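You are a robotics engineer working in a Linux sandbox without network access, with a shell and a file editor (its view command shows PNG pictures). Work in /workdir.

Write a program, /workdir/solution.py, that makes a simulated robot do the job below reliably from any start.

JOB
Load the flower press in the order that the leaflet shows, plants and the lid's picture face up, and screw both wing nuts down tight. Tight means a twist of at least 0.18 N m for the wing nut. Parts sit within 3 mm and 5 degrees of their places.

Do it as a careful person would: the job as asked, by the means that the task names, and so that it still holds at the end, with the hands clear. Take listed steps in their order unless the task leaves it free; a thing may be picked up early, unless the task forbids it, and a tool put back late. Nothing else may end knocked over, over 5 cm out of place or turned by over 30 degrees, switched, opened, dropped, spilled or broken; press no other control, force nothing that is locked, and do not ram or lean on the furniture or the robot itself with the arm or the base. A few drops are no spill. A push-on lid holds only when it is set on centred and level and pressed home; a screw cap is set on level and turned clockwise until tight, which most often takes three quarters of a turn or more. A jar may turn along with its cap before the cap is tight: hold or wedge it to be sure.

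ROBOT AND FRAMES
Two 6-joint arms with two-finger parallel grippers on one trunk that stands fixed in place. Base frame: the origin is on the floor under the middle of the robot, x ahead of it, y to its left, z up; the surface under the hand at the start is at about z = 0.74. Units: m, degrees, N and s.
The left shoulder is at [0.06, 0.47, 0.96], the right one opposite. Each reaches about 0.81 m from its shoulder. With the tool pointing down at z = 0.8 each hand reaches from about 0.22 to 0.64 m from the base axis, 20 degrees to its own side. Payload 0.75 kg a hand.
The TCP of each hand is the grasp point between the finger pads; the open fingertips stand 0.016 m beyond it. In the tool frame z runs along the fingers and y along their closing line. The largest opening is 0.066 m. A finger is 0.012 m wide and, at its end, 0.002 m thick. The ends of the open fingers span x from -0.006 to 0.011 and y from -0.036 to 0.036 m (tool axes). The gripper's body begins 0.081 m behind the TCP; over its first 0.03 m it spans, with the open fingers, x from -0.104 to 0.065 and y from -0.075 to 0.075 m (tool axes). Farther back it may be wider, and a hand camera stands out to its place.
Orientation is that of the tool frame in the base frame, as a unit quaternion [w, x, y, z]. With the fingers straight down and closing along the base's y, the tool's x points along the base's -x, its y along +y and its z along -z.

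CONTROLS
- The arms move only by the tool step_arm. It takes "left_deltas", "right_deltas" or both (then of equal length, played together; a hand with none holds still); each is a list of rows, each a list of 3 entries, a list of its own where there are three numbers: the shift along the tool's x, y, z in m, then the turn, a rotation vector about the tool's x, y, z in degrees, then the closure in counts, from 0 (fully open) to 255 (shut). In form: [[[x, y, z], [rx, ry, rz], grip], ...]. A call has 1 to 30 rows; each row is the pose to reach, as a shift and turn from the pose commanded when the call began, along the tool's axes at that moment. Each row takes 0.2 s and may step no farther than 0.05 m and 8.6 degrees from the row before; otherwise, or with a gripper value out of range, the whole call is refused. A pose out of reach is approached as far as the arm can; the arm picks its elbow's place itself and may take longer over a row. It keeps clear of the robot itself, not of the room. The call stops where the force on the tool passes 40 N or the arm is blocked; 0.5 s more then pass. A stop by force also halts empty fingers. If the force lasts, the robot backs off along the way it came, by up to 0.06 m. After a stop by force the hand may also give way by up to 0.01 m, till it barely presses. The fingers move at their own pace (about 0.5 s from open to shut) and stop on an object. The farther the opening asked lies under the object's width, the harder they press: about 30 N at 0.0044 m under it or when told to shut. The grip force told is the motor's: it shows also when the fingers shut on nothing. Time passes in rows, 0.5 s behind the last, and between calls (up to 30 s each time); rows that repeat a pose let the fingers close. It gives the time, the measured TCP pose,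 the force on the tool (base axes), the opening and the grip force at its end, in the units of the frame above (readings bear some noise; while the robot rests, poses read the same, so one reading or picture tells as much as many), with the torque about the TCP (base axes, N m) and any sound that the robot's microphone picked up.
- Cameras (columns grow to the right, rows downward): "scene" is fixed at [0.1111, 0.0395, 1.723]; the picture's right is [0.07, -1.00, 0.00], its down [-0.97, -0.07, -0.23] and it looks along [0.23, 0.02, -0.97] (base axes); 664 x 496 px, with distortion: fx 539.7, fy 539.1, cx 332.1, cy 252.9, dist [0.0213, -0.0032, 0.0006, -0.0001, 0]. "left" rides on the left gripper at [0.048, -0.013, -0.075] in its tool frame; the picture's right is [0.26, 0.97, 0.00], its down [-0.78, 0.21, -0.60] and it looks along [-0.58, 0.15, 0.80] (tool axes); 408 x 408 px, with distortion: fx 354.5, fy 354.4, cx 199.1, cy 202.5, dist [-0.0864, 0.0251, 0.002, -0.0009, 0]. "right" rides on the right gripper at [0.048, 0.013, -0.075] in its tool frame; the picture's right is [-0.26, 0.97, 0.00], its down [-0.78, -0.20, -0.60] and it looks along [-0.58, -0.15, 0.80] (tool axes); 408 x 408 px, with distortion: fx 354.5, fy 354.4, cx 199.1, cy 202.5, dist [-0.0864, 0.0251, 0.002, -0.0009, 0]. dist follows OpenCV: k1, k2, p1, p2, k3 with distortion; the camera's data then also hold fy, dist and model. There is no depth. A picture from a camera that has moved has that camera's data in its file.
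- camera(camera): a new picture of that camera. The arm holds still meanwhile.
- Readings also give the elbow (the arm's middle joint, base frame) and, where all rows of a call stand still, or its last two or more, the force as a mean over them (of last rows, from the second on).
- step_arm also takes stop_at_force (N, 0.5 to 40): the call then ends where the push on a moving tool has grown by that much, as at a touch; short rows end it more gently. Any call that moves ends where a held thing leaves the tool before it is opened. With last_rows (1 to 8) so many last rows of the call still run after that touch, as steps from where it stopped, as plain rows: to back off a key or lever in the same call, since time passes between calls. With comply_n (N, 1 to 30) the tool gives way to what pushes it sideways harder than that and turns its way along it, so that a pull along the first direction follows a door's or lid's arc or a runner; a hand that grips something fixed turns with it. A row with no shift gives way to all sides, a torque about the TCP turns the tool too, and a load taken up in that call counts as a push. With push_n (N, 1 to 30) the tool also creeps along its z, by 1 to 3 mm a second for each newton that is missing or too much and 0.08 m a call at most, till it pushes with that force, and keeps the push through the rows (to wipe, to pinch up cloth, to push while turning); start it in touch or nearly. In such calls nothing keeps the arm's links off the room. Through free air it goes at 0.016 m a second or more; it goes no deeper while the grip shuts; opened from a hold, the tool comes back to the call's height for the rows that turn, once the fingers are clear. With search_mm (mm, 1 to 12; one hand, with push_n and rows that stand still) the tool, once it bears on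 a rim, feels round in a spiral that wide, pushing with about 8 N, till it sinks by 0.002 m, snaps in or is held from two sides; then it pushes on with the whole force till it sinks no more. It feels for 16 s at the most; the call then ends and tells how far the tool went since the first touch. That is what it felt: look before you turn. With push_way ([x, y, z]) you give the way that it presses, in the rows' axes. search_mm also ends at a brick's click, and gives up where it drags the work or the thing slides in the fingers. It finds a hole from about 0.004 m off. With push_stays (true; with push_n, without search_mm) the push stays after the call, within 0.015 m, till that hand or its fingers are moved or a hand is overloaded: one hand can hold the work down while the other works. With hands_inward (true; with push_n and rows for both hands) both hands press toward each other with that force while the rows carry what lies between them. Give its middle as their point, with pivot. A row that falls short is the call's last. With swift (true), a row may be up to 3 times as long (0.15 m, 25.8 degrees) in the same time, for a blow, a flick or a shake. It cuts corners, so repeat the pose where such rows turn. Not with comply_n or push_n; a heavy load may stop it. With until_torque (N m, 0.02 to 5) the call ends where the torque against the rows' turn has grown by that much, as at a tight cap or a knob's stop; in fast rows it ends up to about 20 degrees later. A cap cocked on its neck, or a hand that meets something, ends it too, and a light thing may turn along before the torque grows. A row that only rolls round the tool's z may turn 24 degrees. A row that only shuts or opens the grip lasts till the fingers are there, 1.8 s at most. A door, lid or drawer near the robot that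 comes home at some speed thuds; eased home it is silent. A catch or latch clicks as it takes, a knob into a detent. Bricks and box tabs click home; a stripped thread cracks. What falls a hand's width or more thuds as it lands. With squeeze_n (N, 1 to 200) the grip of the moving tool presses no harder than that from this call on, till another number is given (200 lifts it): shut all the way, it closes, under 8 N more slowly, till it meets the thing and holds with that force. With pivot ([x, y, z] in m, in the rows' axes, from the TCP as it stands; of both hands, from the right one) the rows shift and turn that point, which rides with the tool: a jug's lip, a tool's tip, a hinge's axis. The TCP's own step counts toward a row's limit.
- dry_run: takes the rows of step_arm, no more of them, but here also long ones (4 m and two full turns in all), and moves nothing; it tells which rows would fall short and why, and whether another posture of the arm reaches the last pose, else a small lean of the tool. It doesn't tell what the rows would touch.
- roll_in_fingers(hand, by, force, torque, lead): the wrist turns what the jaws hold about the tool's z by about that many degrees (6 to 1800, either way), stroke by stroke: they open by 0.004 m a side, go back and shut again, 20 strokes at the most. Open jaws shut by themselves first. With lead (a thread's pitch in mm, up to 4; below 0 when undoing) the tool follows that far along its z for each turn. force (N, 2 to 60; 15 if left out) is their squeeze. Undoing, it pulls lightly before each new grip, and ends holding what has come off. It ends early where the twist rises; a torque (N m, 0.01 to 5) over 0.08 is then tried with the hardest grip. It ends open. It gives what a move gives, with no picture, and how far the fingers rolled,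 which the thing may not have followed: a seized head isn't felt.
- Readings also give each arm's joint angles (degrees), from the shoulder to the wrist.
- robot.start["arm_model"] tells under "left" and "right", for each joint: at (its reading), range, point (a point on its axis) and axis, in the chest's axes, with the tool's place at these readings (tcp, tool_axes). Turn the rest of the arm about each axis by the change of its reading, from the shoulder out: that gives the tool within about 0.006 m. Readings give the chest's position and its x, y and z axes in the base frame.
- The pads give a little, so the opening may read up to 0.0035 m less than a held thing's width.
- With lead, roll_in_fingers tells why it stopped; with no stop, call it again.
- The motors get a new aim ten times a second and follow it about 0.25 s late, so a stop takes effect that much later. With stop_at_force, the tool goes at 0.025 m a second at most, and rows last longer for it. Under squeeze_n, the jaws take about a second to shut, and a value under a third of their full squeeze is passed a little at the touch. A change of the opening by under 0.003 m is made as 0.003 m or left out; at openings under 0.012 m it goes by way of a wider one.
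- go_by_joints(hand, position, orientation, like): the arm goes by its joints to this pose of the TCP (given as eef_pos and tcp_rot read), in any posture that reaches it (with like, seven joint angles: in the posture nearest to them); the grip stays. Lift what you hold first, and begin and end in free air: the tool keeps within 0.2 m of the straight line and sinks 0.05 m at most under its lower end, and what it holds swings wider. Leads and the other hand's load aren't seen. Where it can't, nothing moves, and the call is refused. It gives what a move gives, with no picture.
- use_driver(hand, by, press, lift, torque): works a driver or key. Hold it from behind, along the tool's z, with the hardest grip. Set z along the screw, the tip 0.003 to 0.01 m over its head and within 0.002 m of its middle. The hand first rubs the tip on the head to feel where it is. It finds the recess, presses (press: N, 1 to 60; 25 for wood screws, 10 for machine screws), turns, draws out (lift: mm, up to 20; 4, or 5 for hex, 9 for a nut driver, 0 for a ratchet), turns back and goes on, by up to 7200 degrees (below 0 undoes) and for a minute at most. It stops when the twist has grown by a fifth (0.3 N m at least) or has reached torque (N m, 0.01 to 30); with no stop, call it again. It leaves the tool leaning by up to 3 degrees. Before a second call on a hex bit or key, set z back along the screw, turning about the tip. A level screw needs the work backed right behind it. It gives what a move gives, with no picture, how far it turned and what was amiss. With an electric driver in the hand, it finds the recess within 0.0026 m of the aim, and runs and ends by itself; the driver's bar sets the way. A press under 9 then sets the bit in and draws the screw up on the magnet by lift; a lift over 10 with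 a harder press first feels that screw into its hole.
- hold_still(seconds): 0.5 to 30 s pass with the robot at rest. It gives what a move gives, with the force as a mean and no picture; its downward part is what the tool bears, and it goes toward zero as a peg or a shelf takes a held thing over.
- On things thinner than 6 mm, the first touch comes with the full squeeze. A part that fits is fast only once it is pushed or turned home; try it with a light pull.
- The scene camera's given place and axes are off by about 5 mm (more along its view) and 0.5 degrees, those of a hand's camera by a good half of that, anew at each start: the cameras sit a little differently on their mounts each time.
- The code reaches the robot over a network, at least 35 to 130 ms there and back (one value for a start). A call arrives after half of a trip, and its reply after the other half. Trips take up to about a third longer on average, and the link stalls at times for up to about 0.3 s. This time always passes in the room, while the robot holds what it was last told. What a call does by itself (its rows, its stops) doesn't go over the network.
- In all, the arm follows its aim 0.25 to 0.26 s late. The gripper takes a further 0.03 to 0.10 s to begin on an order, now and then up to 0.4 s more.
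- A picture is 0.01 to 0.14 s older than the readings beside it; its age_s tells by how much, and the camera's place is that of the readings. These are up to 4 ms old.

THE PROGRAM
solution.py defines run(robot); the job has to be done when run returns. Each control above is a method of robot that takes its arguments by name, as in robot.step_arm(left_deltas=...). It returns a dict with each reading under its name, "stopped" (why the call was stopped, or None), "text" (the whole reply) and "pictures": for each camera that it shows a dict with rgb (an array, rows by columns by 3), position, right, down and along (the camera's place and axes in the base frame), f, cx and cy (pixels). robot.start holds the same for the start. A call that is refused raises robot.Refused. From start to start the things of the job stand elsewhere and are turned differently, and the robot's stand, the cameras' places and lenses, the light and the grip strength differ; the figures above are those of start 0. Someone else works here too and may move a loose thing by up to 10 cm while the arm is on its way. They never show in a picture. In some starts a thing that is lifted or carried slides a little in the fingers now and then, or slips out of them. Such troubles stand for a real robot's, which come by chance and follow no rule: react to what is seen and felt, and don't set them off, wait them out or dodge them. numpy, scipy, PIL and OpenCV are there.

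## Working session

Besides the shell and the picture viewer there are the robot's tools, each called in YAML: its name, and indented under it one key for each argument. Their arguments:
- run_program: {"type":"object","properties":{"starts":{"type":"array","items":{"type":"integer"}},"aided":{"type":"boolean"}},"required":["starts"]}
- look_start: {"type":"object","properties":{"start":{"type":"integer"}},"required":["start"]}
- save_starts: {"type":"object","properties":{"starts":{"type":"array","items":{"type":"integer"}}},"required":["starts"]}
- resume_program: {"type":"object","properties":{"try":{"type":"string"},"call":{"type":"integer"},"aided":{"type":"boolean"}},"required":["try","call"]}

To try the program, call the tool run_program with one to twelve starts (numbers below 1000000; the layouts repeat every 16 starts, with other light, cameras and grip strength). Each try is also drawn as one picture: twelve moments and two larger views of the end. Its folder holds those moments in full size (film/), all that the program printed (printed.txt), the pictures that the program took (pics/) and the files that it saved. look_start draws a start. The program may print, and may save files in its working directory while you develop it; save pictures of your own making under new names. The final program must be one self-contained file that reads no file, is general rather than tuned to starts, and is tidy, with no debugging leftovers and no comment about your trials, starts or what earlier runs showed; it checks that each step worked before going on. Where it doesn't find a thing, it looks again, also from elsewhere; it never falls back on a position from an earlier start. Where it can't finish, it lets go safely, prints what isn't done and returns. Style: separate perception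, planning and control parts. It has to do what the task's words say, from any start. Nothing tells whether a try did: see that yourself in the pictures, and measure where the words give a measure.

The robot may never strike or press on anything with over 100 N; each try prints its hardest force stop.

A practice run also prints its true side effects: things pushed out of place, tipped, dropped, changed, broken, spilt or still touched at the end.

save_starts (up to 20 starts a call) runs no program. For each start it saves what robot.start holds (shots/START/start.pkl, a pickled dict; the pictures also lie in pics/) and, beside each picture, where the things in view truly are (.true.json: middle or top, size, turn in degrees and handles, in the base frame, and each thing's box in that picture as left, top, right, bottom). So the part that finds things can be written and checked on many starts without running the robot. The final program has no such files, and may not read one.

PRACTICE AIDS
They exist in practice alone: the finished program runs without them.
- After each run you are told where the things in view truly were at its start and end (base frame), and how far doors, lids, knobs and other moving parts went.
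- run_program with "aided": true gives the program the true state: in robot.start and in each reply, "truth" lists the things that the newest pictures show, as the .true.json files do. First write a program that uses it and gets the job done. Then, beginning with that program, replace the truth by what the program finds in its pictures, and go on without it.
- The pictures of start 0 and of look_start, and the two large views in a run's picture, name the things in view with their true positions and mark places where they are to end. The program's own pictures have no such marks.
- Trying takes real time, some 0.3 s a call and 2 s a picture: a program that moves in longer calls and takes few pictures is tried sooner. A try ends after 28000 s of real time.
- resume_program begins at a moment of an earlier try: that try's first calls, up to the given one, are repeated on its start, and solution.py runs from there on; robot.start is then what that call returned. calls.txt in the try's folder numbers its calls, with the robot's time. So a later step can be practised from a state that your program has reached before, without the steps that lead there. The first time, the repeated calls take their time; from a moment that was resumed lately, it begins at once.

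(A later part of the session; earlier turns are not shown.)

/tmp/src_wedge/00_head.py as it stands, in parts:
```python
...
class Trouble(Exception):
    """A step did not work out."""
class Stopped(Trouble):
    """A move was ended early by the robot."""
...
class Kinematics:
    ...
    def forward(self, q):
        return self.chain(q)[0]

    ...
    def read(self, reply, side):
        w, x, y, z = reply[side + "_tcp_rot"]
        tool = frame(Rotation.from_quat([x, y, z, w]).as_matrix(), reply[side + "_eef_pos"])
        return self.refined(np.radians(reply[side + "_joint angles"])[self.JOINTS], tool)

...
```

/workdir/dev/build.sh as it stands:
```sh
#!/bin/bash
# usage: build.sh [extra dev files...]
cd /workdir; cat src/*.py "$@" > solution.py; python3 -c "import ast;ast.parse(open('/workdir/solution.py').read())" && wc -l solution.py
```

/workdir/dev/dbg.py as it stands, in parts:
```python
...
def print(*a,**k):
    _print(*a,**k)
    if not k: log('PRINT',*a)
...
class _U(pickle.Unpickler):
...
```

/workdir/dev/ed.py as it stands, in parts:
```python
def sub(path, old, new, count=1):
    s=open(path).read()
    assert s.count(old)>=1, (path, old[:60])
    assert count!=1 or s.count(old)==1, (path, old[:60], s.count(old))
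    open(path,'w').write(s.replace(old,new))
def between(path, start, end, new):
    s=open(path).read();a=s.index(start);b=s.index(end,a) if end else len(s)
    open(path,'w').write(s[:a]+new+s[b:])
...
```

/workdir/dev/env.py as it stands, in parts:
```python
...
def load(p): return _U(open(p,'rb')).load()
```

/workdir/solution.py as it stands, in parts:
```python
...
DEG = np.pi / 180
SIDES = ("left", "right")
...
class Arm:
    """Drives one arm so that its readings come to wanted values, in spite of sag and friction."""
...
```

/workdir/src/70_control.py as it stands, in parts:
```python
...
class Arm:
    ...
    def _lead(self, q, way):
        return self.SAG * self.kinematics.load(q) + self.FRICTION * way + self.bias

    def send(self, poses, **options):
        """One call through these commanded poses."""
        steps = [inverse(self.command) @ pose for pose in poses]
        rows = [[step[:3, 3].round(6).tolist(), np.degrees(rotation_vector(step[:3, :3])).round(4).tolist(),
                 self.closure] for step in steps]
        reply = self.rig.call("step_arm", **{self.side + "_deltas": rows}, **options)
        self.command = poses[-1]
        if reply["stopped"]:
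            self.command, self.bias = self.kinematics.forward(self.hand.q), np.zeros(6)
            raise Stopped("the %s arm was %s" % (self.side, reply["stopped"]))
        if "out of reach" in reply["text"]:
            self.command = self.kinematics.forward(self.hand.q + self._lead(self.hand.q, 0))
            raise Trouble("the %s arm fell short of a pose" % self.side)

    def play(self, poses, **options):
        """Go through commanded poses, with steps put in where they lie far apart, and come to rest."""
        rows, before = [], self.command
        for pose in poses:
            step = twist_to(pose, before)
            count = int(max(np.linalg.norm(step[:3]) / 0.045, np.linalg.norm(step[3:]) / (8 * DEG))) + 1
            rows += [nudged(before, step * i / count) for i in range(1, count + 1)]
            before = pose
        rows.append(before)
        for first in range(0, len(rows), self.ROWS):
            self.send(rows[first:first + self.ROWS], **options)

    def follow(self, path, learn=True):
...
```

```bash
cd /workdir && grep -v "pic \|aim\|miss" runs/045_start24/log.txt | cut -c1-150 | sed -n '92,110p;180,197p;264,280p'; grep -E "^(116[0-9]|117[0-9]|103[0-9]|104[0-9]) " runs/045_start24/moves.txt | cut -c1-170
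```

```text
 882 2024  SCREW_DOWN 0 left -inf
 887 2035      vs base[-1  1  0] y1 t0/0
 889 2037      vs base[-1  1  0] y1 t0/0
 895 2044      bear 12 z788.3 [0.4, 0.5, 0.5] base [478 163 769] y-95 | nut0 z796 rel 325 | nut1 z799 rel 345 | board [452 113] y-90
 896 2045      bear 12 z786.9 [1.6, 0.1, 0.4] base [478 163 769] y-95 | nut0 z796 rel 325 | nut1 z799 rel 345 | board [452 113] y-90
 897 2046      bear 12 z786.0 [1.2, 0.6, 4.3] base [478 163 769] y-95 | nut0 z796 rel 325 | nut1 z799 rel 345 | board [452 113] y-90
 898 2048      bear 12 z785.6 [0.4, 0.0, 8.5] base [478 163 769] y-95 | nut0 z796 rel 325 | nut1 z799 rel 345 | board [452 113] y-90
 899 2049    STROKE 
 899 2049      twist 0.07 wind 77 gap 14.8 z785.5 [-0.4, 1.1, 8.4] base [476 165 769] y-94 | nut0 z796 rel 325 | nut1 z799 rel 345 | board [452 113] y
 900 2056      twist 0.18 wind 14 gap 14.8 z785.4 [-0.1, 0.9, 11.8] base [475 165 769] y-94 | nut0 z796 rel 261 | nut1 z799 rel 344 | board [452 113] 
 901 2060      twist 0.13 wind -49 gap 14.8 z785.1 [0.9, -0.4, 13.2] base [475 165 769] y-94 | nut0 z796 rel 196 | nut1 z799 rel 344 | board [452 113]
 902 2064      TEXT stopped in row 12 (left hand): the torque grew by the amount asked; the commanded pose is now the measured one
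 903 2065        bear 20 z785.4 [-2.5, 1.9, 10.2] base [470 166 769] y-97 | nut0 z796 rel 184 | nut1 z799 rel 345 | board [452 113] y-90
 904 2066      twist 0.44 wind -89 gap 14.0 z785.2 [-1.0, -0.6, 14.9] base [470 166 769] y-97 | nut0 z796 rel 182 | nut1 z799 rel 345 | board [452 113
 905 2067      twist 0.40 wind -92 gap 14.4 z785.0 [-0.5, -1.2, 18.3] base [467 166 769] y-99 | nut0 z796 rel 182 | nut1 z799 rel 345 | board [452 113
 906 2068      twist 0.52 wind -93 gap 14.4 z784.9 [0.0, -1.1, 18.6] base [465 166 769] y-100 | nut0 z796 rel 182 | nut1 z799 rel 344 | board [452 113
 906 2068    -> True
 914 2081    FIND_PRESS 
 914 2081    -> True
1029 2336    _SEARCH nut@[439 115 786] t0 [438.5 114.9 786. ] 
1029 2336    -> True
1032 2340      bear 12 z785.4 [-1.2, 0.8, 2.1] base [466 178 769] y-109 | nut0 z796 rel 184 | nut1 z796 rel 358 | board [451 114] y-91
1033 2341      bear 12 z785.1 [1.2, -0.4, 10.7] base [466 178 769] y-109 | nut0 z796 rel 184 | nut1 z796 rel 358 | board [451 114] y-91
1034 2343    STROKE 
1034 2343      twist -0.03 wind 90 gap 14.0 z785.1 [-0.5, 0.6, 5.8] base [466 179 769] y-109 | nut0 z796 rel 185 | nut1 z796 rel 358 | board [451 115]
1035 2348      TEXT stopped in row 11 (left hand): the torque grew by the amount asked; the commanded pose is now the measured one
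1036 2349        bear 20 z785.0 [0.9, -0.9, 7.4] base [466 179 769] y-109 | nut0 z796 rel 184 | nut1 z796 rel 322 | board [451 115] y-91
1037 2350      twist 0.29 wind 47 gap 14.0 z784.9 [-0.7, -1.2, 12.7] base [466 179 769] y-109 | nut0 z796 rel 184 | nut1 z796 rel 321 | board [451 115
1038 2352      twist 0.38 wind 42 gap 14.4 z784.7 [1.2, -2.2, 16.7] base [471 178 769] y-112 | nut0 z796 rel 184 | nut1 z795 rel 321 | board [451 115]
1039 2353      twist 0.37 wind 41 gap 14.4 z784.7 [1.6, -1.7, 16.1] base [473 178 769] y-114 | nut0 z796 rel 184 | nut1 z796 rel 321 | board [451 115]
1040 2354      twist 0.42 wind 39 gap 14.4 z784.6 [-0.4, -0.4, 17.7] base [475 177 769] y-115 | nut0 z796 rel 184 | nut1 z795 rel 321 | board [451 115
1041 2355      twist 0.39 wind 37 gap 14.4 z784.6 [0.8, 0.1, 19.4] base [478 176 769] y-117 | nut0 z796 rel 184 | nut1 z795 rel 321 | board [451 115] 
1042 2356      twist 0.41 wind 35 gap 14.4 z784.5 [1.7, -1.6, 19.1] base [481 176 769] y-119 | nut0 z796 rel 184 | nut1 z795 rel 321 | board [451 115]
1043 2358      twist 0.49 wind 33 gap 14.8 z784.5 [3.2, -1.7, 20.1] base [483 175 769] y-121 | nut0 z796 rel 184 | nut1 z795 rel 322 | board [451 115]
1043 2358    -> True
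1051 2370    FIND_PRESS 
1051 2370    -> True
1153 2633  SCREW_DOWN 0 left -inf
1157 2640      vs base[-2  2  0] y-0 t0/0
1159 2642      vs base[-2  2  0] y-0 t0/0
1164 2648      bear 12 z785.8 [2.0, -1.2, 7.1] base [482 182 769] y-130 | nut0 z796 rel 182 | nut1 z796 rel 321 | board [451 115] y-91
1165 2649      bear 12 z785.7 [0.4, 0.9, 7.7] base [482 182 769] y-130 | nut0 z796 rel 182 | nut1 z796 rel 321 | board [451 115] y-91
1166 2650      bear 12 z785.6 [-0.7, 0.2, 10.2] base [482 182 769] y-130 | nut0 z796 rel 182 | nut1 z796 rel 321 | board [451 115] y-91
1167 2652    STROKE 
1167 2652      twist -0.03 wind 56 gap 14.0 z785.4 [0.8, -1.2, 14.0] base [482 182 769] y-130 | nut0 z796 rel 182 | nut1 z796 rel 322 | board [451 115
1168 2653      TEXT stopped in row 3 (left hand): the torque grew by the amount asked; the commanded pose is now the measured one
1169 2654        bear 20 z785.7 [0.8, 0.4, 6.0] base [481 183 769] y-130 | nut0 z796 rel 184 | nut1 z796 rel 321 | board [451 115] y-91
1170 2656      twist 0.28 wind 50 gap 14.0 z785.5 [1.0, -0.8, 10.7] base [481 183 769] y-130 | nut0 z796 rel 182 | nut1 z796 rel 321 | board [451 115]
1171 2657      twist 0.48 wind 46 gap 14.8 z785.2 [0.8, -0.5, 15.4] base [481 183 769] y-130 | nut0 z796 rel 182 | nut1 z796 rel 321 | board [451 115]
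1172 2658      twist 0.54 wind 43 gap 15.2 z785.2 [1.2, -1.6, 18.6] base [481 183 769] y-130 | nut0 z796 rel 182 | nut1 z796 rel 321 | board [451 115]
1172 2658    -> True
1173 2661    TEXT left hand out of reach, approached as far as the arm can: row 1 (row 1: the arm can't take that pose from this posture; short by 0.0
1173 2661    !! the left arm fell short of a pose
1173 2661  PRINT )
1030 l n3 q [42.7 43.3 72.3  3.3 61.7 89.6] cmd-q [-0.2 -0.   0.2  0.6  0.  -0.1] F [-2.8, 2.7, 0.2] gap 56.0 
1031 l n3 q [42.7 43.3 72.3  3.3 61.7 89.6] cmd-q [-0.2  0.   0.3  0.6  0.  -0.1] F [-2.0, 2.2, 1.0] gap 20.8 
1032 l n3 q [42.7 43.7 72.3  3.3 61.4 89.6] cmd-q [-0.2  0.3  0.6  0.6  0.3 -0.1] F [-1.2, 0.8, 2.1] gap 21.2 
1033 l n3 q [42.7 43.7 72.3  3.3 61.4 89.6] cmd-q [-0.2  0.8  0.9  0.6  0.4 -0.1] F [1.2, -0.4, 10.7] gap 20.8 
1034 l n3 q [42.6 43.7 72.4  3.5 61.3 89.6] cmd-q [-0.1  0.8  0.9  0.4  0.5 -0.1] F [-0.5, 0.6, 5.8] gap 14.0 
1035 l n19 q [42.6 44.3 71.1  3.6 62.3 51.1] cmd-q [  0.1   1.4   0.6   0.1   0.7 -26.2] F [-0.1, 1.1, 1.9] gap 14.0 stopped in row 11 (left hand): the torque grew by the
1036 l n3 q [42.6 44.4 71.1  3.6 62.3 51.3] cmd-q [-0.   0.9  0.7  0.  -0.1 -0.2] F [0.9, -0.9, 7.4] gap 14.0 
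1037 l n4 q [42.6 44.5 70.9  3.7 62.5 47.5] cmd-q [ 0.   1.6  1.2 -0.1 -0.2 -1.4] F [-0.7, -1.2, 12.7] gap 14.0 
1038 l n4 q [42.5 44.5 70.8  3.7 62.3 42.4] cmd-q [ 0.2  2.   1.4 -0.2  0.2 -1.2] F [1.2, -2.2, 16.7] gap 14.4 
1039 l n3 q [42.5 44.5 70.8  3.8 62.3 40.5] cmd-q [ 0.2  2.2  1.4 -0.3  0.2 -1.3] F [1.6, -1.7, 16.1] gap 14.4 
1040 l n3 q [42.5 44.5 70.9  3.7 62.3 39.1] cmd-q [ 0.2  2.4  1.5 -0.2  0.3 -1.9] F [-0.4, -0.4, 17.7] gap 14.4 
1041 l n3 q [42.4 44.6 70.8  3.7 62.4 36.9] cmd-q [ 0.3  2.5  1.6 -0.2  0.2 -1.7] F [0.8, 0.1, 19.4] gap 14.4 
1042 l n3 q [42.4 44.6 70.7  3.7 62.4 34.8] cmd-q [ 0.4  2.6  1.6 -0.3  0.3 -1.5] F [1.7, -1.6, 19.1] gap 14.4 
1043 l n3 q [42.3 44.6 70.7  3.7 62.3 32.7] cmd-q [ 0.4  2.6  1.6 -0.3  0.4 -1.4] F [3.2, -1.7, 20.1] gap 14.8 
1044 l n3 q [42.6 44.6 70.8  3.5 62.2 32. ] cmd-q [ 0.2  2.7  1.5 -0.1  0.5 -0.7] F [2.6, -2.7, 22.5] gap 22.0 
1045 l n4 q [42.5 43.2 70.4  3.5 62.9 32. ] cmd-q [-0.  -1.  -0.8 -0.   0.1  0.1] F [-0.2, -0.3, -1.3] gap 21.6 
1046 l n3 q [42.5 43.2 70.3  3.2 62.9 32.3] cmd-q [-0.  -1.  -0.7  0.3  0.1 -0.2] F [-0.4, -0.1, -1.3] gap 55.6 
1047 l n8 q [42.4 39.3 67.   3.2 69.6 32.5] cmd-q [-0.2 -1.2 -0.6 -0.1  0.3  0. ] F [-1.2, -0.9, -2.0] gap 55.6 
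1048 l n3 q [42.4 39.2 66.9  3.  69.6 32.6] cmd-q [-0.2 -1.1 -0.6  0.   0.3 -0.1] F [-0.3, 0.1, -0.9] gap 65.6 
1049 l n18 q [ 5.9 46.8 70.8 61.5 96.3 39.8] cmd-q [-0.3  0.7 -0.7 -0.5  0.6  0.9] F [0.3, -0.1, 0.9] gap 65.6 
1160 l n6 q [25.  43.  72.2  3.1 62.9 56.1] cmd-q [-0.2  0.6  0.   0.1 -0.1 -0.8] F [-1.9, 1.3, 1.1] gap 25.6 
1161 l n3 q [25.  43.5 72.2  3.1 62.2 56. ] cmd-q [-0.3  0.6  0.2  0.2 -0.2 -0.7] F [-1.4, 0.5, 0.8] gap 25.6 
1163 l n3 q [25.1 43.5 72.4  3.1 61.8 56. ] cmd-q [-0.3  0.6  0.   0.2  0.1 -0.7] F [-0.2, 0.6, -1.3] gap 21.6 
1164 l n3 q [25.  43.7 72.6  3.2 61.7 56. ] cmd-q [-0.3  1.1  0.2  0.1  0.3 -0.6] F [2.0, -1.2, 7.1] gap 21.6 
1165 l n3 q [25.  43.7 72.7  3.3 61.7 56. ] cmd-q [-0.3  1.3  0.4 -0.   0.2 -0.7] F [0.4, 0.9, 7.7] gap 21.6 
1166 l n3 q [25.  43.9 72.4  3.3 62.  55.9] cmd-q [-0.2  1.4  0.8 -0.  -0.1 -0.6] F [-0.7, 0.2, 10.2] gap 22.0 
1167 l n3 q [25.  43.9 72.4  3.5 61.9 55.8] cmd-q [-0.2  1.4  0.8 -0.2  0.  -0.4] F [0.8, -1.2, 14.0] gap 14.0 
1168 l n19 q [25.  43.8 72.4  3.4 61.9 53.8] cmd-q [  0.5   1.8  -0.2  -1.    0.6 -62.4] F [0.1, 1.0, 4.3] gap 14.0 stopped in row 3 (left hand): the torque grew by the a
1169 l n3 q [25.  43.8 72.4  3.4 61.9 53.8] cmd-q [-0.   0.8  0.6  0.  -0.  -0. ] F [0.8, 0.4, 6.0] gap 14.0 
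1170 l n4 q [25.  43.9 72.4  3.4 61.9 49.8] cmd-q [ 0.   1.6  1.  -0.1  0.1 -1. ] F [1.0, -0.8, 10.7] gap 14.0 
1171 l n4 q [25.  43.9 72.4  3.4 61.8 45.6] cmd-q [ 0.   2.1  1.1 -0.1  0.3 -1.7] F [0.8, -0.5, 15.4] gap 14.8 
1172 l n3 q [25.  43.9 72.4  3.6 61.8 43.5] cmd-q [ 0.1  2.4  1.2 -0.3  0.3 -1.5] F [1.2, -1.6, 18.6] gap 15.2 
1173 l n3 q [24.9 43.8 72.4  3.5 61.8 44. ] cmd-q [ 0.1  2.5  1.2 -0.2  0.4 -2.1] F [0.7, -0.8, 0.1] gap 21.6 left hand out of reach, approached as far as the arm can: ro
```

```bash
cd /workdir && python3 - <<'E'
exec(open('dev/ed.py').read())
sub(C,'''        """One call through these commanded poses."""''','''        """One call through these commanded poses. Tells whether the arm could take them."""''')
between(C,'''        self.command = poses[-1]
        if reply["stopped"]:''','''    def play(self''','''        self.command, reached = poses[-1], "out of reach" not in reply["text"]
        if reply["stopped"] or not reached:
            self.bias = np.zeros(6)
            self.command = self.slack()
        if reply["stopped"]:
            raise Stopped("the %s arm was %s" % (self.side, reply["stopped"]))
        return reached

''')
sub(C,'''            self.send(rows[first:first + self.ROWS], **options)
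''','''            if not self.send(rows[first:first + self.ROWS], **options):
                raise Trouble("the %s arm fell short of a pose" % self.side)
''')
sub(C,'''    def send(self, poses''','''    def slack(self):
        """The command under which the arm stays where it is, and presses on nothing."""
        return self.kinematics.forward(self.hand.q + self._lead(self.hand.q, 0))

    def send(self, poses''')
E
cat dev/ed.py; sed -n 15,50p src/70_control.py; grep -h "!!\|PRINT" runs/040_start*/log.txt | cut -c1-150; grep -E "^(78[0-9]|79[0-9]|80[0-9]) " runs/045_start24/moves.txt | cut -c1-130
```

```text
def sub(path, old, new, count=1):
    s=open(path).read()
    assert s.count(old)>=1, (path, old[:60])
    assert count!=1 or s.count(old)==1, (path, old[:60], s.count(old))
    open(path,'w').write(s.replace(old,new))
def between(path, start, end, new):
    s=open(path).read();a=s.index(start);b=s.index(end,a) if end else len(s)
    open(path,'w').write(s[:a]+new+s[b:])
H,SH,B,F,S,P,PP,PN,C,K,J=['/workdir/src/'+n+'.py' for n in '00_head 10_shapes 20_belief 30_find 40_scene 50_plan 55_plan_plates 57_plan_nuts 70_control 80_skills 90_job'.split()]
        self.rig, self.side, self.hand = rig, side, rig.scene.hands[side]
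        self.kinematics = self.hand.kinematics
        self.closure, self.bias = 0, np.zeros(6)
        self.command = self.kinematics.forward(self.hand.q)

    def _lead(self, q, way):
        return self.SAG * self.kinematics.load(q) + self.FRICTION * way + self.bias

    def slack(self):
        """The command under which the arm stays where it is, and presses on nothing."""
        return self.kinematics.forward(self.hand.q + self._lead(self.hand.q, 0))

    def send(self, poses, **options):
        """One call through these commanded poses. Tells whether the arm could take them."""
        steps = [inverse(self.command) @ pose for pose in poses]
        rows = [[step[:3, 3].round(6).tolist(), np.degrees(rotation_vector(step[:3, :3])).round(4).tolist(),
                 self.closure] for step in steps]
        reply = self.rig.call("step_arm", **{self.side + "_deltas": rows}, **options)
        self.command, reached = poses[-1], "out of reach" not in reply["text"]
        if reply["stopped"] or not reached:
            self.bias = np.zeros(6)
            self.command = self.slack()
        if reply["stopped"]:
            raise Stopped("the %s arm was %s" % (self.side, reply["stopped"]))
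        return reached

    def play(self, poses, **options):
        """Go through commanded poses, with steps put in where they lie far apart, and come to rest."""
        rows, before = [], self.command
        for pose in poses:
            step = twist_to(pose, before)
            count = int(max(np.linalg.norm(step[:3]) / 0.045, np.linalg.norm(step[3:]) / (8 * DEG))) + 1
            rows += [nudged(before, step * i / count) for i in range(1, count + 1)]
            before = pose
        rows.append(before)
        for first in range(0, len(rows), self.ROWS):
 396  856      !! the nut is not where it was
 396  856    !! the nut is not where it was
 396  856  PRINT Trying again, as the nut is not where it was
 585 1339    !! the nut binds before it is down
 585 1339  PRINT Trying again, as the nut binds before it is down
 648 1494    !! the nut binds before it is down
 648 1494  PRINT Trying again, as the nut binds before it is down
 725 1670      !! the left arm was stopped in row 3 (left hand): the held thing left the tool; the commanded pose is now the measured one
 725 1670    !! the left arm was stopped in row 3 (left hand): the held thing left the tool; the commanded pose is now the measured one
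 725 1670  PRINT Trying again, as the left arm was stopped in row 3 (left hand): the held thing left the tool; the commanded pose is now the measured 
 903 1991    !! the base is not where it was
 903 1991  PRINT Trying again, as the base is not where it was
 907 2009    PRINT While letting go: the left arm was stopped in row 11 (left hand): the force on the tool passed its limit at 40 N (the readings are 
 935 2085    !! the press is not to be seen
 935 2085  PRINT Trying again, as the press is not to be seen
 963 2164    !! the press is not to be seen
 963 2164  PRINT Trying again, as the press is not to be seen
 990 2233    !! the press is not to be seen
 990 2233  PRINT Trying again, as the press is not to be seen
1018 2304    !! the press is not to be seen
1018 2304  PRINT Trying again, as the press is not to be seen
1045 2375    !! the press is not to be seen
1045 2375  PRINT Trying again, as the press is not to be seen
1053 2393  PRINT Not done: tighten the right wing nut; put the press back in its place.
1053 2393  PRINT calls 1053 robot s 2393 real s 3173 cpu 377
 237  482      !! the lid is not where it was
 237  482    !! the lid is not where it was
 237  482  PRINT Trying again, as the lid is not where it was
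 285  607      !! the lid is not where it was
 285  607    !! the lid is not where it was
 285  607  PRINT Trying again, as the lid is not where it was
 333  731      !! the lid is not where it was
 333  731    !! the lid is not where it was
 333  731  PRINT Trying again, as the lid is not where it was
 383  858      !! the lid is not where it was
 383  858    !! the lid is not where it was
 383  858  PRINT Trying again, as the lid is not where it was
 429  980      !! the lid is not where it was
 429  980    !! the lid is not where it was
 429  980  PRINT Trying again, as the lid is not where it was
 606 1390    !! a wing nut has turned in the fingers
 606 1390  PRINT Trying again, as a wing nut has turned in the fingers
 666 1539    !! a wing nut has turned in the fingers
 666 1539  PRINT Trying again, as a wing nut has turned in the fingers
 756 1761      !! the right arm was stopped in row 24 (right hand): the held thing left the tool; the commanded pose is now the measured one
 756 1761    !! the right arm was stopped in row 24 (right hand): the held thing left the tool; the commanded pose is now the measured one
 756 1761  PRINT Trying again, as the right arm was stopped in row 24 (right hand): the held thing left the tool; the commanded pose is now the measur
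1045 2420    !! the right arm cannot reach
1045 2420  PRINT Trying again, as the right arm cannot reach
1050 2432    PRINT While letting go: the right arm was stopped in row 18 (right hand): the held thing left the tool; the commanded pose is now the mea
1077 2508    !! the press is not to be seen
1077 2508  PRINT Trying again, as the press is not to be seen
1104 2582    !! the press is not to be seen
1104 2582  PRINT Trying again, as the press is not to be seen
1131 2651    !! the press is not to be seen
1131 2651  PRINT Trying again, as the press is not to be seen
1158 2722    !! the press is not to be seen
1158 2722  PRINT Trying again, as the press is not to be seen
1186 2797    !! the press is not to be seen
1186 2797  PRINT Trying again, as the press is not to be seen
1194 2814  PRINT Not done: tighten the right wing nut; put the press back in its place.
1194 2814  PRINT calls 1194 robot s 2814 real s 3159 cpu 471
  77  194      !! the lid is not where it was
  77  194    !! the lid is not where it was
  77  194  PRINT Trying again, as the lid is not where it was
 125  324      !! the lid is not where it was
 125  324    !! the lid is not where it was
 125  324  PRINT Trying again, as the lid is not where it was
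 171  453      !! the lid is not where it was
 171  453    !! the lid is not where it was
 171  453  PRINT Trying again, as the lid is not where it was
 219  580      !! the lid is not where it was
 219  580    !! the lid is not where it was
 219  580  PRINT Trying again, as the lid is not where it was
 264  706      !! the lid is not where it was
 264  706    !! the lid is not where it was
 264  706  PRINT Trying again, as the lid is not where it was
 450 1117  PRINT Trying again, as the card is out of reach
 480 1208  PRINT Trying again, as the card is out of reach
 507 1294  PRINT Trying again, as the card is out of reach
 534 1382  PRINT Trying again, as the card is out of reach
 561 1470  PRINT Trying again, as the card is out of reach
 588 1557  PRINT Trying again, as the card is out of reach
 596 1591  PRINT Not done: put on the card; put on the lid; tighten the left wing nut; tighten the right wing nut; put the press back in its place.
 596 1591  PRINT calls 596 robot s 1591 real s 1479 cpu 446
  65  185      !! the lid is not where it was
  65  185    !! the lid is not where it was
  65  185  PRINT Trying again, as the lid is not where it was
 675 1581    !! the left hand does not hold what it should
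 675 1581  PRINT Trying again, as the left hand does not hold what it should
 768 1786    !! the base is not where it was
 768 1786  PRINT Trying again, as the base is not where it was
1029 2405  PRINT The press is loaded and both wing nuts are tight.
1029 2405  PRINT calls 1029 robot s 2405 real s 3864 cpu 381
780 l n3 q [ 43.1  52.8  53.8   3.3  70.3 164.6] cmd-q [-0.4  0.4  0.2  0.4 -0.4 -0.3] F [-0.9, 1.1, 0.5] gap 55.6 
781 l n3 q [ 43.1  53.   53.7   3.3  70.7 164.5] cmd-q [-0.4  0.1  0.3  0.4 -0.8 -0.3] F [-1.7, 1.8, 0.2] gap 21.6 
782 l n3 q [ 43.1  53.   54.1   3.3  70.  164.6] cmd-q [-0.4  0.9  0.2  0.4 -0.1 -0.3] F [1.2, -1.8, 9.4] gap 21.6 
783 l n3 q [ 43.1  53.   54.    3.3  70.1 164.5] cmd-q [-0.3  0.9  0.3  0.5 -0.1 -0.2] F [-2.6, 0.9, 4.5] gap 14.0 
784 l n19 q [ 42.8  54.1  52.    3.3  71.4 100. ] cmd-q [-0.3  1.3  0.5  0.4 -0.2 -1.1] F [-1.8, 1.7, 9.8] gap 14.0 
785 l n19 q [42.9 55.1 50.2  3.4 72.3 35.1] cmd-q [-0.2  1.6  0.3  0.   0.1 -0.8] F [-2.8, 0.7, 9.2] gap 14.0 
786 l n19 q [ 43.4  55.7  49.1   3.   73.2 -29.2] cmd-q [-0.2  1.3  1.1  0.1 -0.5 -0.9] F [0.2, -1.5, 15.5] gap 14.0 
787 l n18 q [ 43.8  54.3  51.7   2.6  71.5 -89.8] cmd-q [-0.2  1.2  0.9  0.  -0.5 -0.6] F [-0.3, -0.3, 11.9] gap 14.0 
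788 l n3 q [ 43.8  54.3  51.6   2.5  71.5 -90.1] cmd-q [-0.2  1.2  1.   0.1 -0.4 -0.3] F [-1.1, -0.7, 10.7] gap 21.6 
789 l n3 q [ 43.8  54.2  50.1   2.4  72.8 -90.2] cmd-q [-0.3 -1.4  0.7  0.4 -0.8 -0.3] F [-2.5, 2.3, -0.9] gap 21.2 
790 l n3 q [ 43.8  54.2  50.1   2.4  72.3 -90.3] cmd-q [-0.3 -1.4  0.7  0.4 -0.3 -0.2] F [2.4, -2.4, -1.0] gap 56.0 
791 l n24 q [42.7 54.2 51.7  3.3 71.8 75. ] cmd-q [-0.2 -1.2  0.4  0.4 -0.5  0.4] F [4.1, -3.0, -0.4] gap 56.0 
792 l n4 q [42.6 54.  52.   3.1 71.4 89. ] cmd-q [-0.1 -1.4  1.1  0.3 -0.7  0.3] F [4.9, -3.8, 0.2] gap 56.4 
794 l n3 q [42.5 53.2 53.6  3.3 70.5 89.9] cmd-q [-0.5 -1.2  0.7  0.4 -0.4  0.2] F [3.8, -4.8, -0.5] gap 56.0 
795 l n3 q [42.3 53.1 53.5  3.2 71.2 89.7] cmd-q [-0.3 -1.1 -0.6  0.1 -0.2 -0.2] F [-1.2, 0.2, -2.0] gap 56.0 
796 l n2 q [42.3 53.1 53.3  3.  70.6 89.7] cmd-q [ 0.2  0.3 -0.7  0.3  0.   0.4] F [0.1, 1.4, 0.4] gap 56.0 
797 l n2 q [42.3 53.1 53.1  3.4 71.6 90.1] cmd-q [ 0.3  0.4 -0.7  0.4 -0.1  0. ] F [-3.5, 2.7, 0.6] gap 56.0 
798 l n3 q [42.3 53.1 52.9  3.4 71.9 90.1] cmd-q [ 0.3  0.4 -0.5  0.3 -0.4  0. ] F [-4.8, 3.5, -0.1] gap 21.2 
799 l n3 q [42.4 53.5 53.   3.3 71.4 90.2] cmd-q [ 0.2  0.7 -0.2  0.5  0.1 -0. ] F [0.7, -0.4, 1.0] gap 21.2 
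800 l n3 q [42.4 53.7 52.8  3.3 71.7 90.2] cmd-q [ 0.2  1.2  0.4  0.5 -0.2 -0.1] F [-1.9, 1.2, 7.1] gap 21.6 
801 l n3 q [42.4 53.7 52.9  3.3 71.5 90.2] cmd-q [ 0.2  1.5  0.4  0.4  0.1 -0.1] F [-0.1, 0.8, 11.6] gap 21.2 
802 l n3 q [42.4 53.7 52.9  3.2 71.5 90.2] cmd-q [ 0.2  1.5  0.4  0.5  0.1 -0.1] F [0.6, 0.0, 10.5] gap 14.0 
803 l n19 q [42.9 54.6 51.   2.8 72.3 26.6] cmd-q [ 0.2  1.2  1.2  0.2 -0.5 -0.8] F [-2.0, 3.0, -1.4] gap 14.0 stopped in row 19 (
804 l n3 q [42.9 54.5 51.2  2.8 72.1 26.8] cmd-q [-0.   1.3  0.6 -0.   0.2 -0.2] F [2.3, -1.0, 11.0] gap 14.0 
805 l n4 q [42.9 54.5 51.3  2.8 72.  22.7] cmd-q [-0.   1.9  0.9 -0.1  0.3 -1.1] F [-1.1, 0.3, 13.2] gap 14.0 
806 l n4 q [43.  54.5 51.3  2.8 71.9 17.9] cmd-q [-0.   2.3  1.2 -0.1  0.3 -1.2] F [-1.6, 0.0, 16.5] gap 14.0 
807 l n4 q [43.  54.5 51.4  2.9 71.8 12.6] cmd-q [-0.   2.5  1.2 -0.2  0.4 -0.8] F [-0.8, 0.0, 17.7] gap 14.0 
808 l n4 q [43.1 54.7 51.   2.9 72.1  7.8] cmd-q [-0.1  2.4  1.7 -0.2  0.  -1. ] F [-1.6, 0.2, 18.2] gap 14.0 
809 l n4 q [43.1 54.6 51.1  2.9 72.   2.9] cmd-q [-0.1  2.5  1.7 -0.3  0.2 -1. ] F [-1.0, 0.7, 18.4] gap 14.0 
```

```bash
cd /workdir && export OMP_NUM_THREADS=1; cat dev/env.py; head -5 runs/040_start24/moves.txt | cut -c1-140; ls runs/040_start24/*.pkl | head -30 | xargs -n1 basename | tr '\n' ' '; dev/build.sh dev/dbg.py; python3 - <<'E'
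import sys,glob;sys.path.insert(0,'dev')
exec(open('solution.py').read())
for f in sorted(glob.glob('runs/040_start24/s0*.pkl'))[:20:2]:
    sc,A,rest,n=_U(open(f,'rb')).load()
    print(n,*[ '%s bias %s sag %s'%(s[0],A[s][1]/DEG,(Arm.SAG*sc.hands[s].kinematics.load(sc.hands[s].q)/DEG)[1:3]) for s in SIDES],flush=True)
E
```

```text
import glob,pickle,sys,time,os
import numpy as np
for f in sorted(glob.glob('/workdir/src/*.py')): exec(compile(open(f).read(),f,'exec'))
np.set_printoptions(precision=2,suppress=True,linewidth=220)
KIND={'corrugated card':'card','pansy blotter':'pansy','fern blotter':'fern','flower press lid':'lid'}
def things_of(t): return t['things'] if isinstance(t,dict) else t
def data(s): return pickle.load(open(glob.glob(f'/workdir/runs/011_start{s}/data.pkl')[0],'rb'))
STARTS=[0,1,2,4,5,6,8,9,13,14,15,40]
def draw(view,fit=None,sc=2,box=None):
    im=cv2.resize((255*(view.image[:,:,::-1]/255)**.75).astype(np.uint8),None,fx=sc,fy=sc,interpolation=cv2.INTER_CUBIC)
    for e in (fit.edges if fit else []):
        if not len(e.points): continue
        u=view.project(apply(e.thing.pose(),e.points));ok=e.found&(abs(e.misses(view.camera.pose(),e.thing.pose()))<1)
        for q,o in zip(u,ok): cv2.circle(im,tuple(np.round(((q+.5)*sc-.5)*16).astype(int)),14,(255,255,0) if o else (255,0,255),-1,cv2.LINE_AA,4)
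    return im
def sheet(ims,cols,out='/workdir/view/m.png'):
    H=max(i.shape[0] for i in ims);W=max(i.shape[1] for i in ims);M=np.zeros(((len(ims)+cols-1)//cols*H,cols*W,3),np.uint8)
    for k,i in enumerate(ims): M[k//cols*H:k//cols*H+i.shape[0],k%cols*W:k%cols*W+i.shape[1]]=i
    cv2.imwrite(out,M)
def md(t): return t/spread(1,1)
class _U(pickle.Unpickler):
    def persistent_load(self,k): return eval(k,globals())
def load(p): return _U(open(p,'rb')).load()
1 l n22 q [ -0.6 -39.  134.1   0.8  83.3  -1. ] cmd-q [ 0.4  0.1 -0.  -0.9  0.2  0.8] F [2.3, -2.2, -0.1] gap 66.0 
2 r n24 q [ -1.1 -38.8 134.3   0.9  83.1  -1.3] cmd-q [ 0.8 -0.1 -0.2 -0.9  0.5  0.9] F [2.4, -0.1, 0.6] gap 66.0 
5 l n24 q [-24.  -29.7 143.8  66.2  83.1  27.6] cmd-q [ 0.1 -0.1  0.1 -0.2 -0.7  0.7] F [0.4, -0.7, -0.5] gap 66.0 
6 l n6 q [-16.8 -19.8 145.   71.9  73.1  19.1] cmd-q [ 0.7 -0.3  0.1 -0.7 -0.7  0.5] F [-0.2, 0.7, 0.1] gap 66.0 
8 l n13 q [ 16.6   1.8 136.6  97.   63.1  -2.6] cmd-q [ 0.5  0.4 -0.5  0.1 -0.7 -0.3] F [-1.3, 0.6, 1.5] gap 66.0 
s0024.pkl s0056.pkl s0096.pkl s0142.pkl s0190.pkl s0230.pkl s0265.pkl s0304.pkl s0351.pkl s0414.pkl s0423.pkl s0433.pkl s0461.pkl s0467.pkl s0489.pkl s0497.pkl s0521.pkl s0530.pkl s0705.pkl s0712.pkl s0717.pkl s0796.pkl s0802.pkl s0807.pkl s0849.pkl s1005.pkl survey0000.pkl survey0000_views.pkl survey0071.pkl survey0071_views.pkl 2741 solution.py
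24 l bias [ 1.   0.4  0.5 -0.9  0.1  1.1] sag [-0.2 -0.7] r bias [ 0.9  0.7  0.4 -0.8  0.2  0.9] sag [-0.2 -0.7]
96 l bias [ 0.8  0.7  0.5 -0.9 -0.1  0.6] sag [-0.2 -0.7] r bias [ 0.9  0.7  0.2 -0.9  0.2  1.2] sag [-0.2 -0.7]
190 l bias [ 0.1  0.5  1.2 -0.1 -0.5 -0.1] sag [-1.3 -0.7] r bias [ 0.2  0.7  0.9  0.1 -0.3  0.7] sag [-1.2 -0.6]
265 l bias [-0.   0.2  1.6 -0.1 -0.7 -0.3] sag [-1.3 -0.7] r bias [ 0.2  0.6  0.7  0.1 -0.3  0.1] sag [-1.2 -0.6]
351 l bias [ 0.7  0.5  0.5 -0.9  0.   0.5] sag [-0.2 -0.7] r bias [ 1.1  1.   0.1 -1.   0.3  1.2] sag [-0.2 -0.7]
423 l bias [-0.1  0.1  2.7 -0.8 -1.  -0.5] sag [-1.3 -0.6] r bias [ 0.9  1.1  0.  -1.   0.1  1. ] sag [-0.2 -0.7]
461 l bias [-0.4  0.4  0.7 -0.6 -0.5 -0.1] sag [-0.8 -0.4] r bias [ 0.6  0.9  0.3 -0.8  0.   0.9] sag [-0.2 -0.7]
489 l bias [ 0.1  0.6  0.9  0.6 -0.4 -0.3] sag [-0.9 -0.5] r bias [ 0.6  0.9  0.3 -0.8  0.   0.9] sag [-0.2 -0.7]
521 l bias [ 0.5 -0.1  0.8 -0.6  0.1  0.6] sag [-0.2 -0.7] r bias [-0.   0.6  1.1 -0.1 -0.5  0.4] sag [-1.3 -0.7]
705 l bias [ 0.7  1.   0.5 -0.3 -0.2  0.5] sag [-0.2 -0.7] r bias [ 1.1  0.9 -0.1 -1.   0.3  1. ] sag [-0.2 -0.7]
```

```bash
cd /workdir && python3 - <<'E'
exec(open('dev/ed.py').read())
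sub(C,'''        self.command = self.kinematics.forward(self.hand.q)

''','''        self.command = self.slack()

''')
E
cat dev/mont.py; grep -B14 -m1 "!! the lid" runs/040_start20/log.txt | cut -c1-170;  grep -B8 -m1 "!! the lid" runs/040_start18/log.txt | cut -c1-170; grep -B8 -m1 "!! the lid" runs/040_start24/log.txt | cut -c1-170; ls runs/040_start20/v007* runs/040_start18/v023* runs/040_start24/v006*; ls runs/040_start20/pics | head -30 | tr '\n' ' '
```

```text
import sys,glob,cv2,numpy as np,os
def mont(files,out,cols=4,scale=1.0):
    ims=[]
    for f in files:
        im=cv2.imread(f)
        im=cv2.resize(im,None,fx=scale,fy=scale,interpolation=cv2.INTER_CUBIC if scale>1 else cv2.INTER_AREA)
        cv2.putText(im,os.path.basename(f)[:-4],(4,16),0,0.5,(0,255,255),1)
        ims.append(im)
    H=max(i.shape[0] for i in ims);W=max(i.shape[1] for i in ims)
    rows=(len(ims)+cols-1)//cols
    M=np.zeros((rows*H,cols*W,3),np.uint8)
    for k,i in enumerate(ims):
        M[k//cols*H:k//cols*H+i.shape[0],k%cols*W:k%cols*W+i.shape[1]]=i
    cv2.imwrite(out,M)
if __name__=='__main__':
    mont(sys.argv[3:],'/workdir/view/m.png',int(sys.argv[1]),float(sys.argv[2]))
  62  161    -> True
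  62  161  PUT_ASIDE lid@[431 -70 768] t0
  62  161    TAKE lid@[431 -70 768] t0 grip(left w56 lean24 x-15 c5.3)->[470 168 767] t0 lean24
  68  184      pic left 0.67 87 | lid 65/84
  68  184      pic scene 0.94 643 | base 29/29 lid 79/84 card 36/36 card 108/108 pansy 80/80 nut 100/102 nut 100/103
  68  184        vs lid[ 0 -1 -1] y-0 t0/0
  70  186      pic left 0.64 93 | lid 65/98 pansy 16/16
  70  186        vs lid[ 0 -1 -1] y0 t0/0
  73  190      pic left 0.53 75 | lid 55/101 pansy 14/18
  75  191      pic left 0.52 59 | lid 53/93
  77  194      pic left 0.46 45 | lid 40/92
  77  194      _SEARCH lid@[429 -70 805] t1 [429.4 -69.5 805.8] 
  77  194      -> False
  77  194        vs lid[ 1 -2 -1] y-0 t1/1
  77  194      !! the lid is not where it was
 232  472      pic right 0.67 51 | base 22/22 lid 26/50
 234  474      pic right 0.54 37 | lid 26/51
 234  474        vs lid[-1  1 -1] y1 t1/0
 234  474    SET_DOWN lid@[580 -66 805] t1 grip(right w56 lean48 x15 c4.6)->[323 -67 767] t0 lean48
 237  482      pic right 0.64 48 | lid 30/57
 237  482      _SEARCH lid@[324 -70 807] t2 [324.3 -69.8 805.3] 
 237  482      -> False
 237  482        vs lid[ 0 -1  1] y2 t2/2
 237  482      !! the lid is not where it was
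  56  155    TAKE lid@[ 374 -101  759] t12 grip(right w56 lean0 x0 c14.7)->[ 472 -167  752] t0 lean0
  63  182      pic right 0.80 297 | base 29/29 lid 50/90 card 41/42 fern 22/22 pansy 21/22 nut 47/67
  63  182      pic scene 0.92 962 | base 71/86 lid 83/104 card 142/142 card 142/142 fern 98/98 pansy 139/139 nut 74/101
  63  182        vs lid[ 3 -1 -2] y1 t12/9
  65  185      pic right 0.75 213 | base 23/23 lid 40/90 card 24/24 fern 13/16 nut 62/80
  65  185      _SEARCH lid@[ 375 -101  759] t12 [ 374.7 -101.3  759.4] 
  65  185      -> False
  65  185        vs lid[ 3 -1 -2] y1 t12/9
  65  185      !! the lid is not where it was
runs/040_start18/v0230_right.jpg
runs/040_start18/v0232_right.jpg
runs/040_start18/v0234_right.jpg
runs/040_start18/v0237_right.jpg
runs/040_start20/v0070_left.jpg
runs/040_start20/v0073_left.jpg
runs/040_start20/v0075_left.jpg
runs/040_start20/v0077_left.jpg
runs/040_start24/v0062_right.jpg
runs/040_start24/v0063_scene.jpg
runs/040_start24/v0065_right.jpg
000_left.json 000_left.png 000_right.json 000_right.png 000_scene.json 000_scene.png 006_scene.json 006_scene.png 007_scene.json 007_scene.png 011_left.json 011_left.png 014_left.json 014_left.png 016_left.json 016_left.png 023_right.json 023_right.png 026_right.json 026_right.png 028_right.json 028_right.png 036_left.json 036_left.png 037_scene.json 037_scene.png 039_left.json 039_left.png 044_left.json 044_left.png 
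```

```bash
cd /workdir && python3 dev/mont.py 3 0.8 runs/040_start20/v0070_left.jpg runs/040_start20/v0077_left.jpg runs/040_start18/v0230_right.jpg runs/040_start18/v0237_right.jpg runs/040_start24/v0062_right.jpg runs/040_start24/v0065_right.jpg
```

```text
(no output)
```

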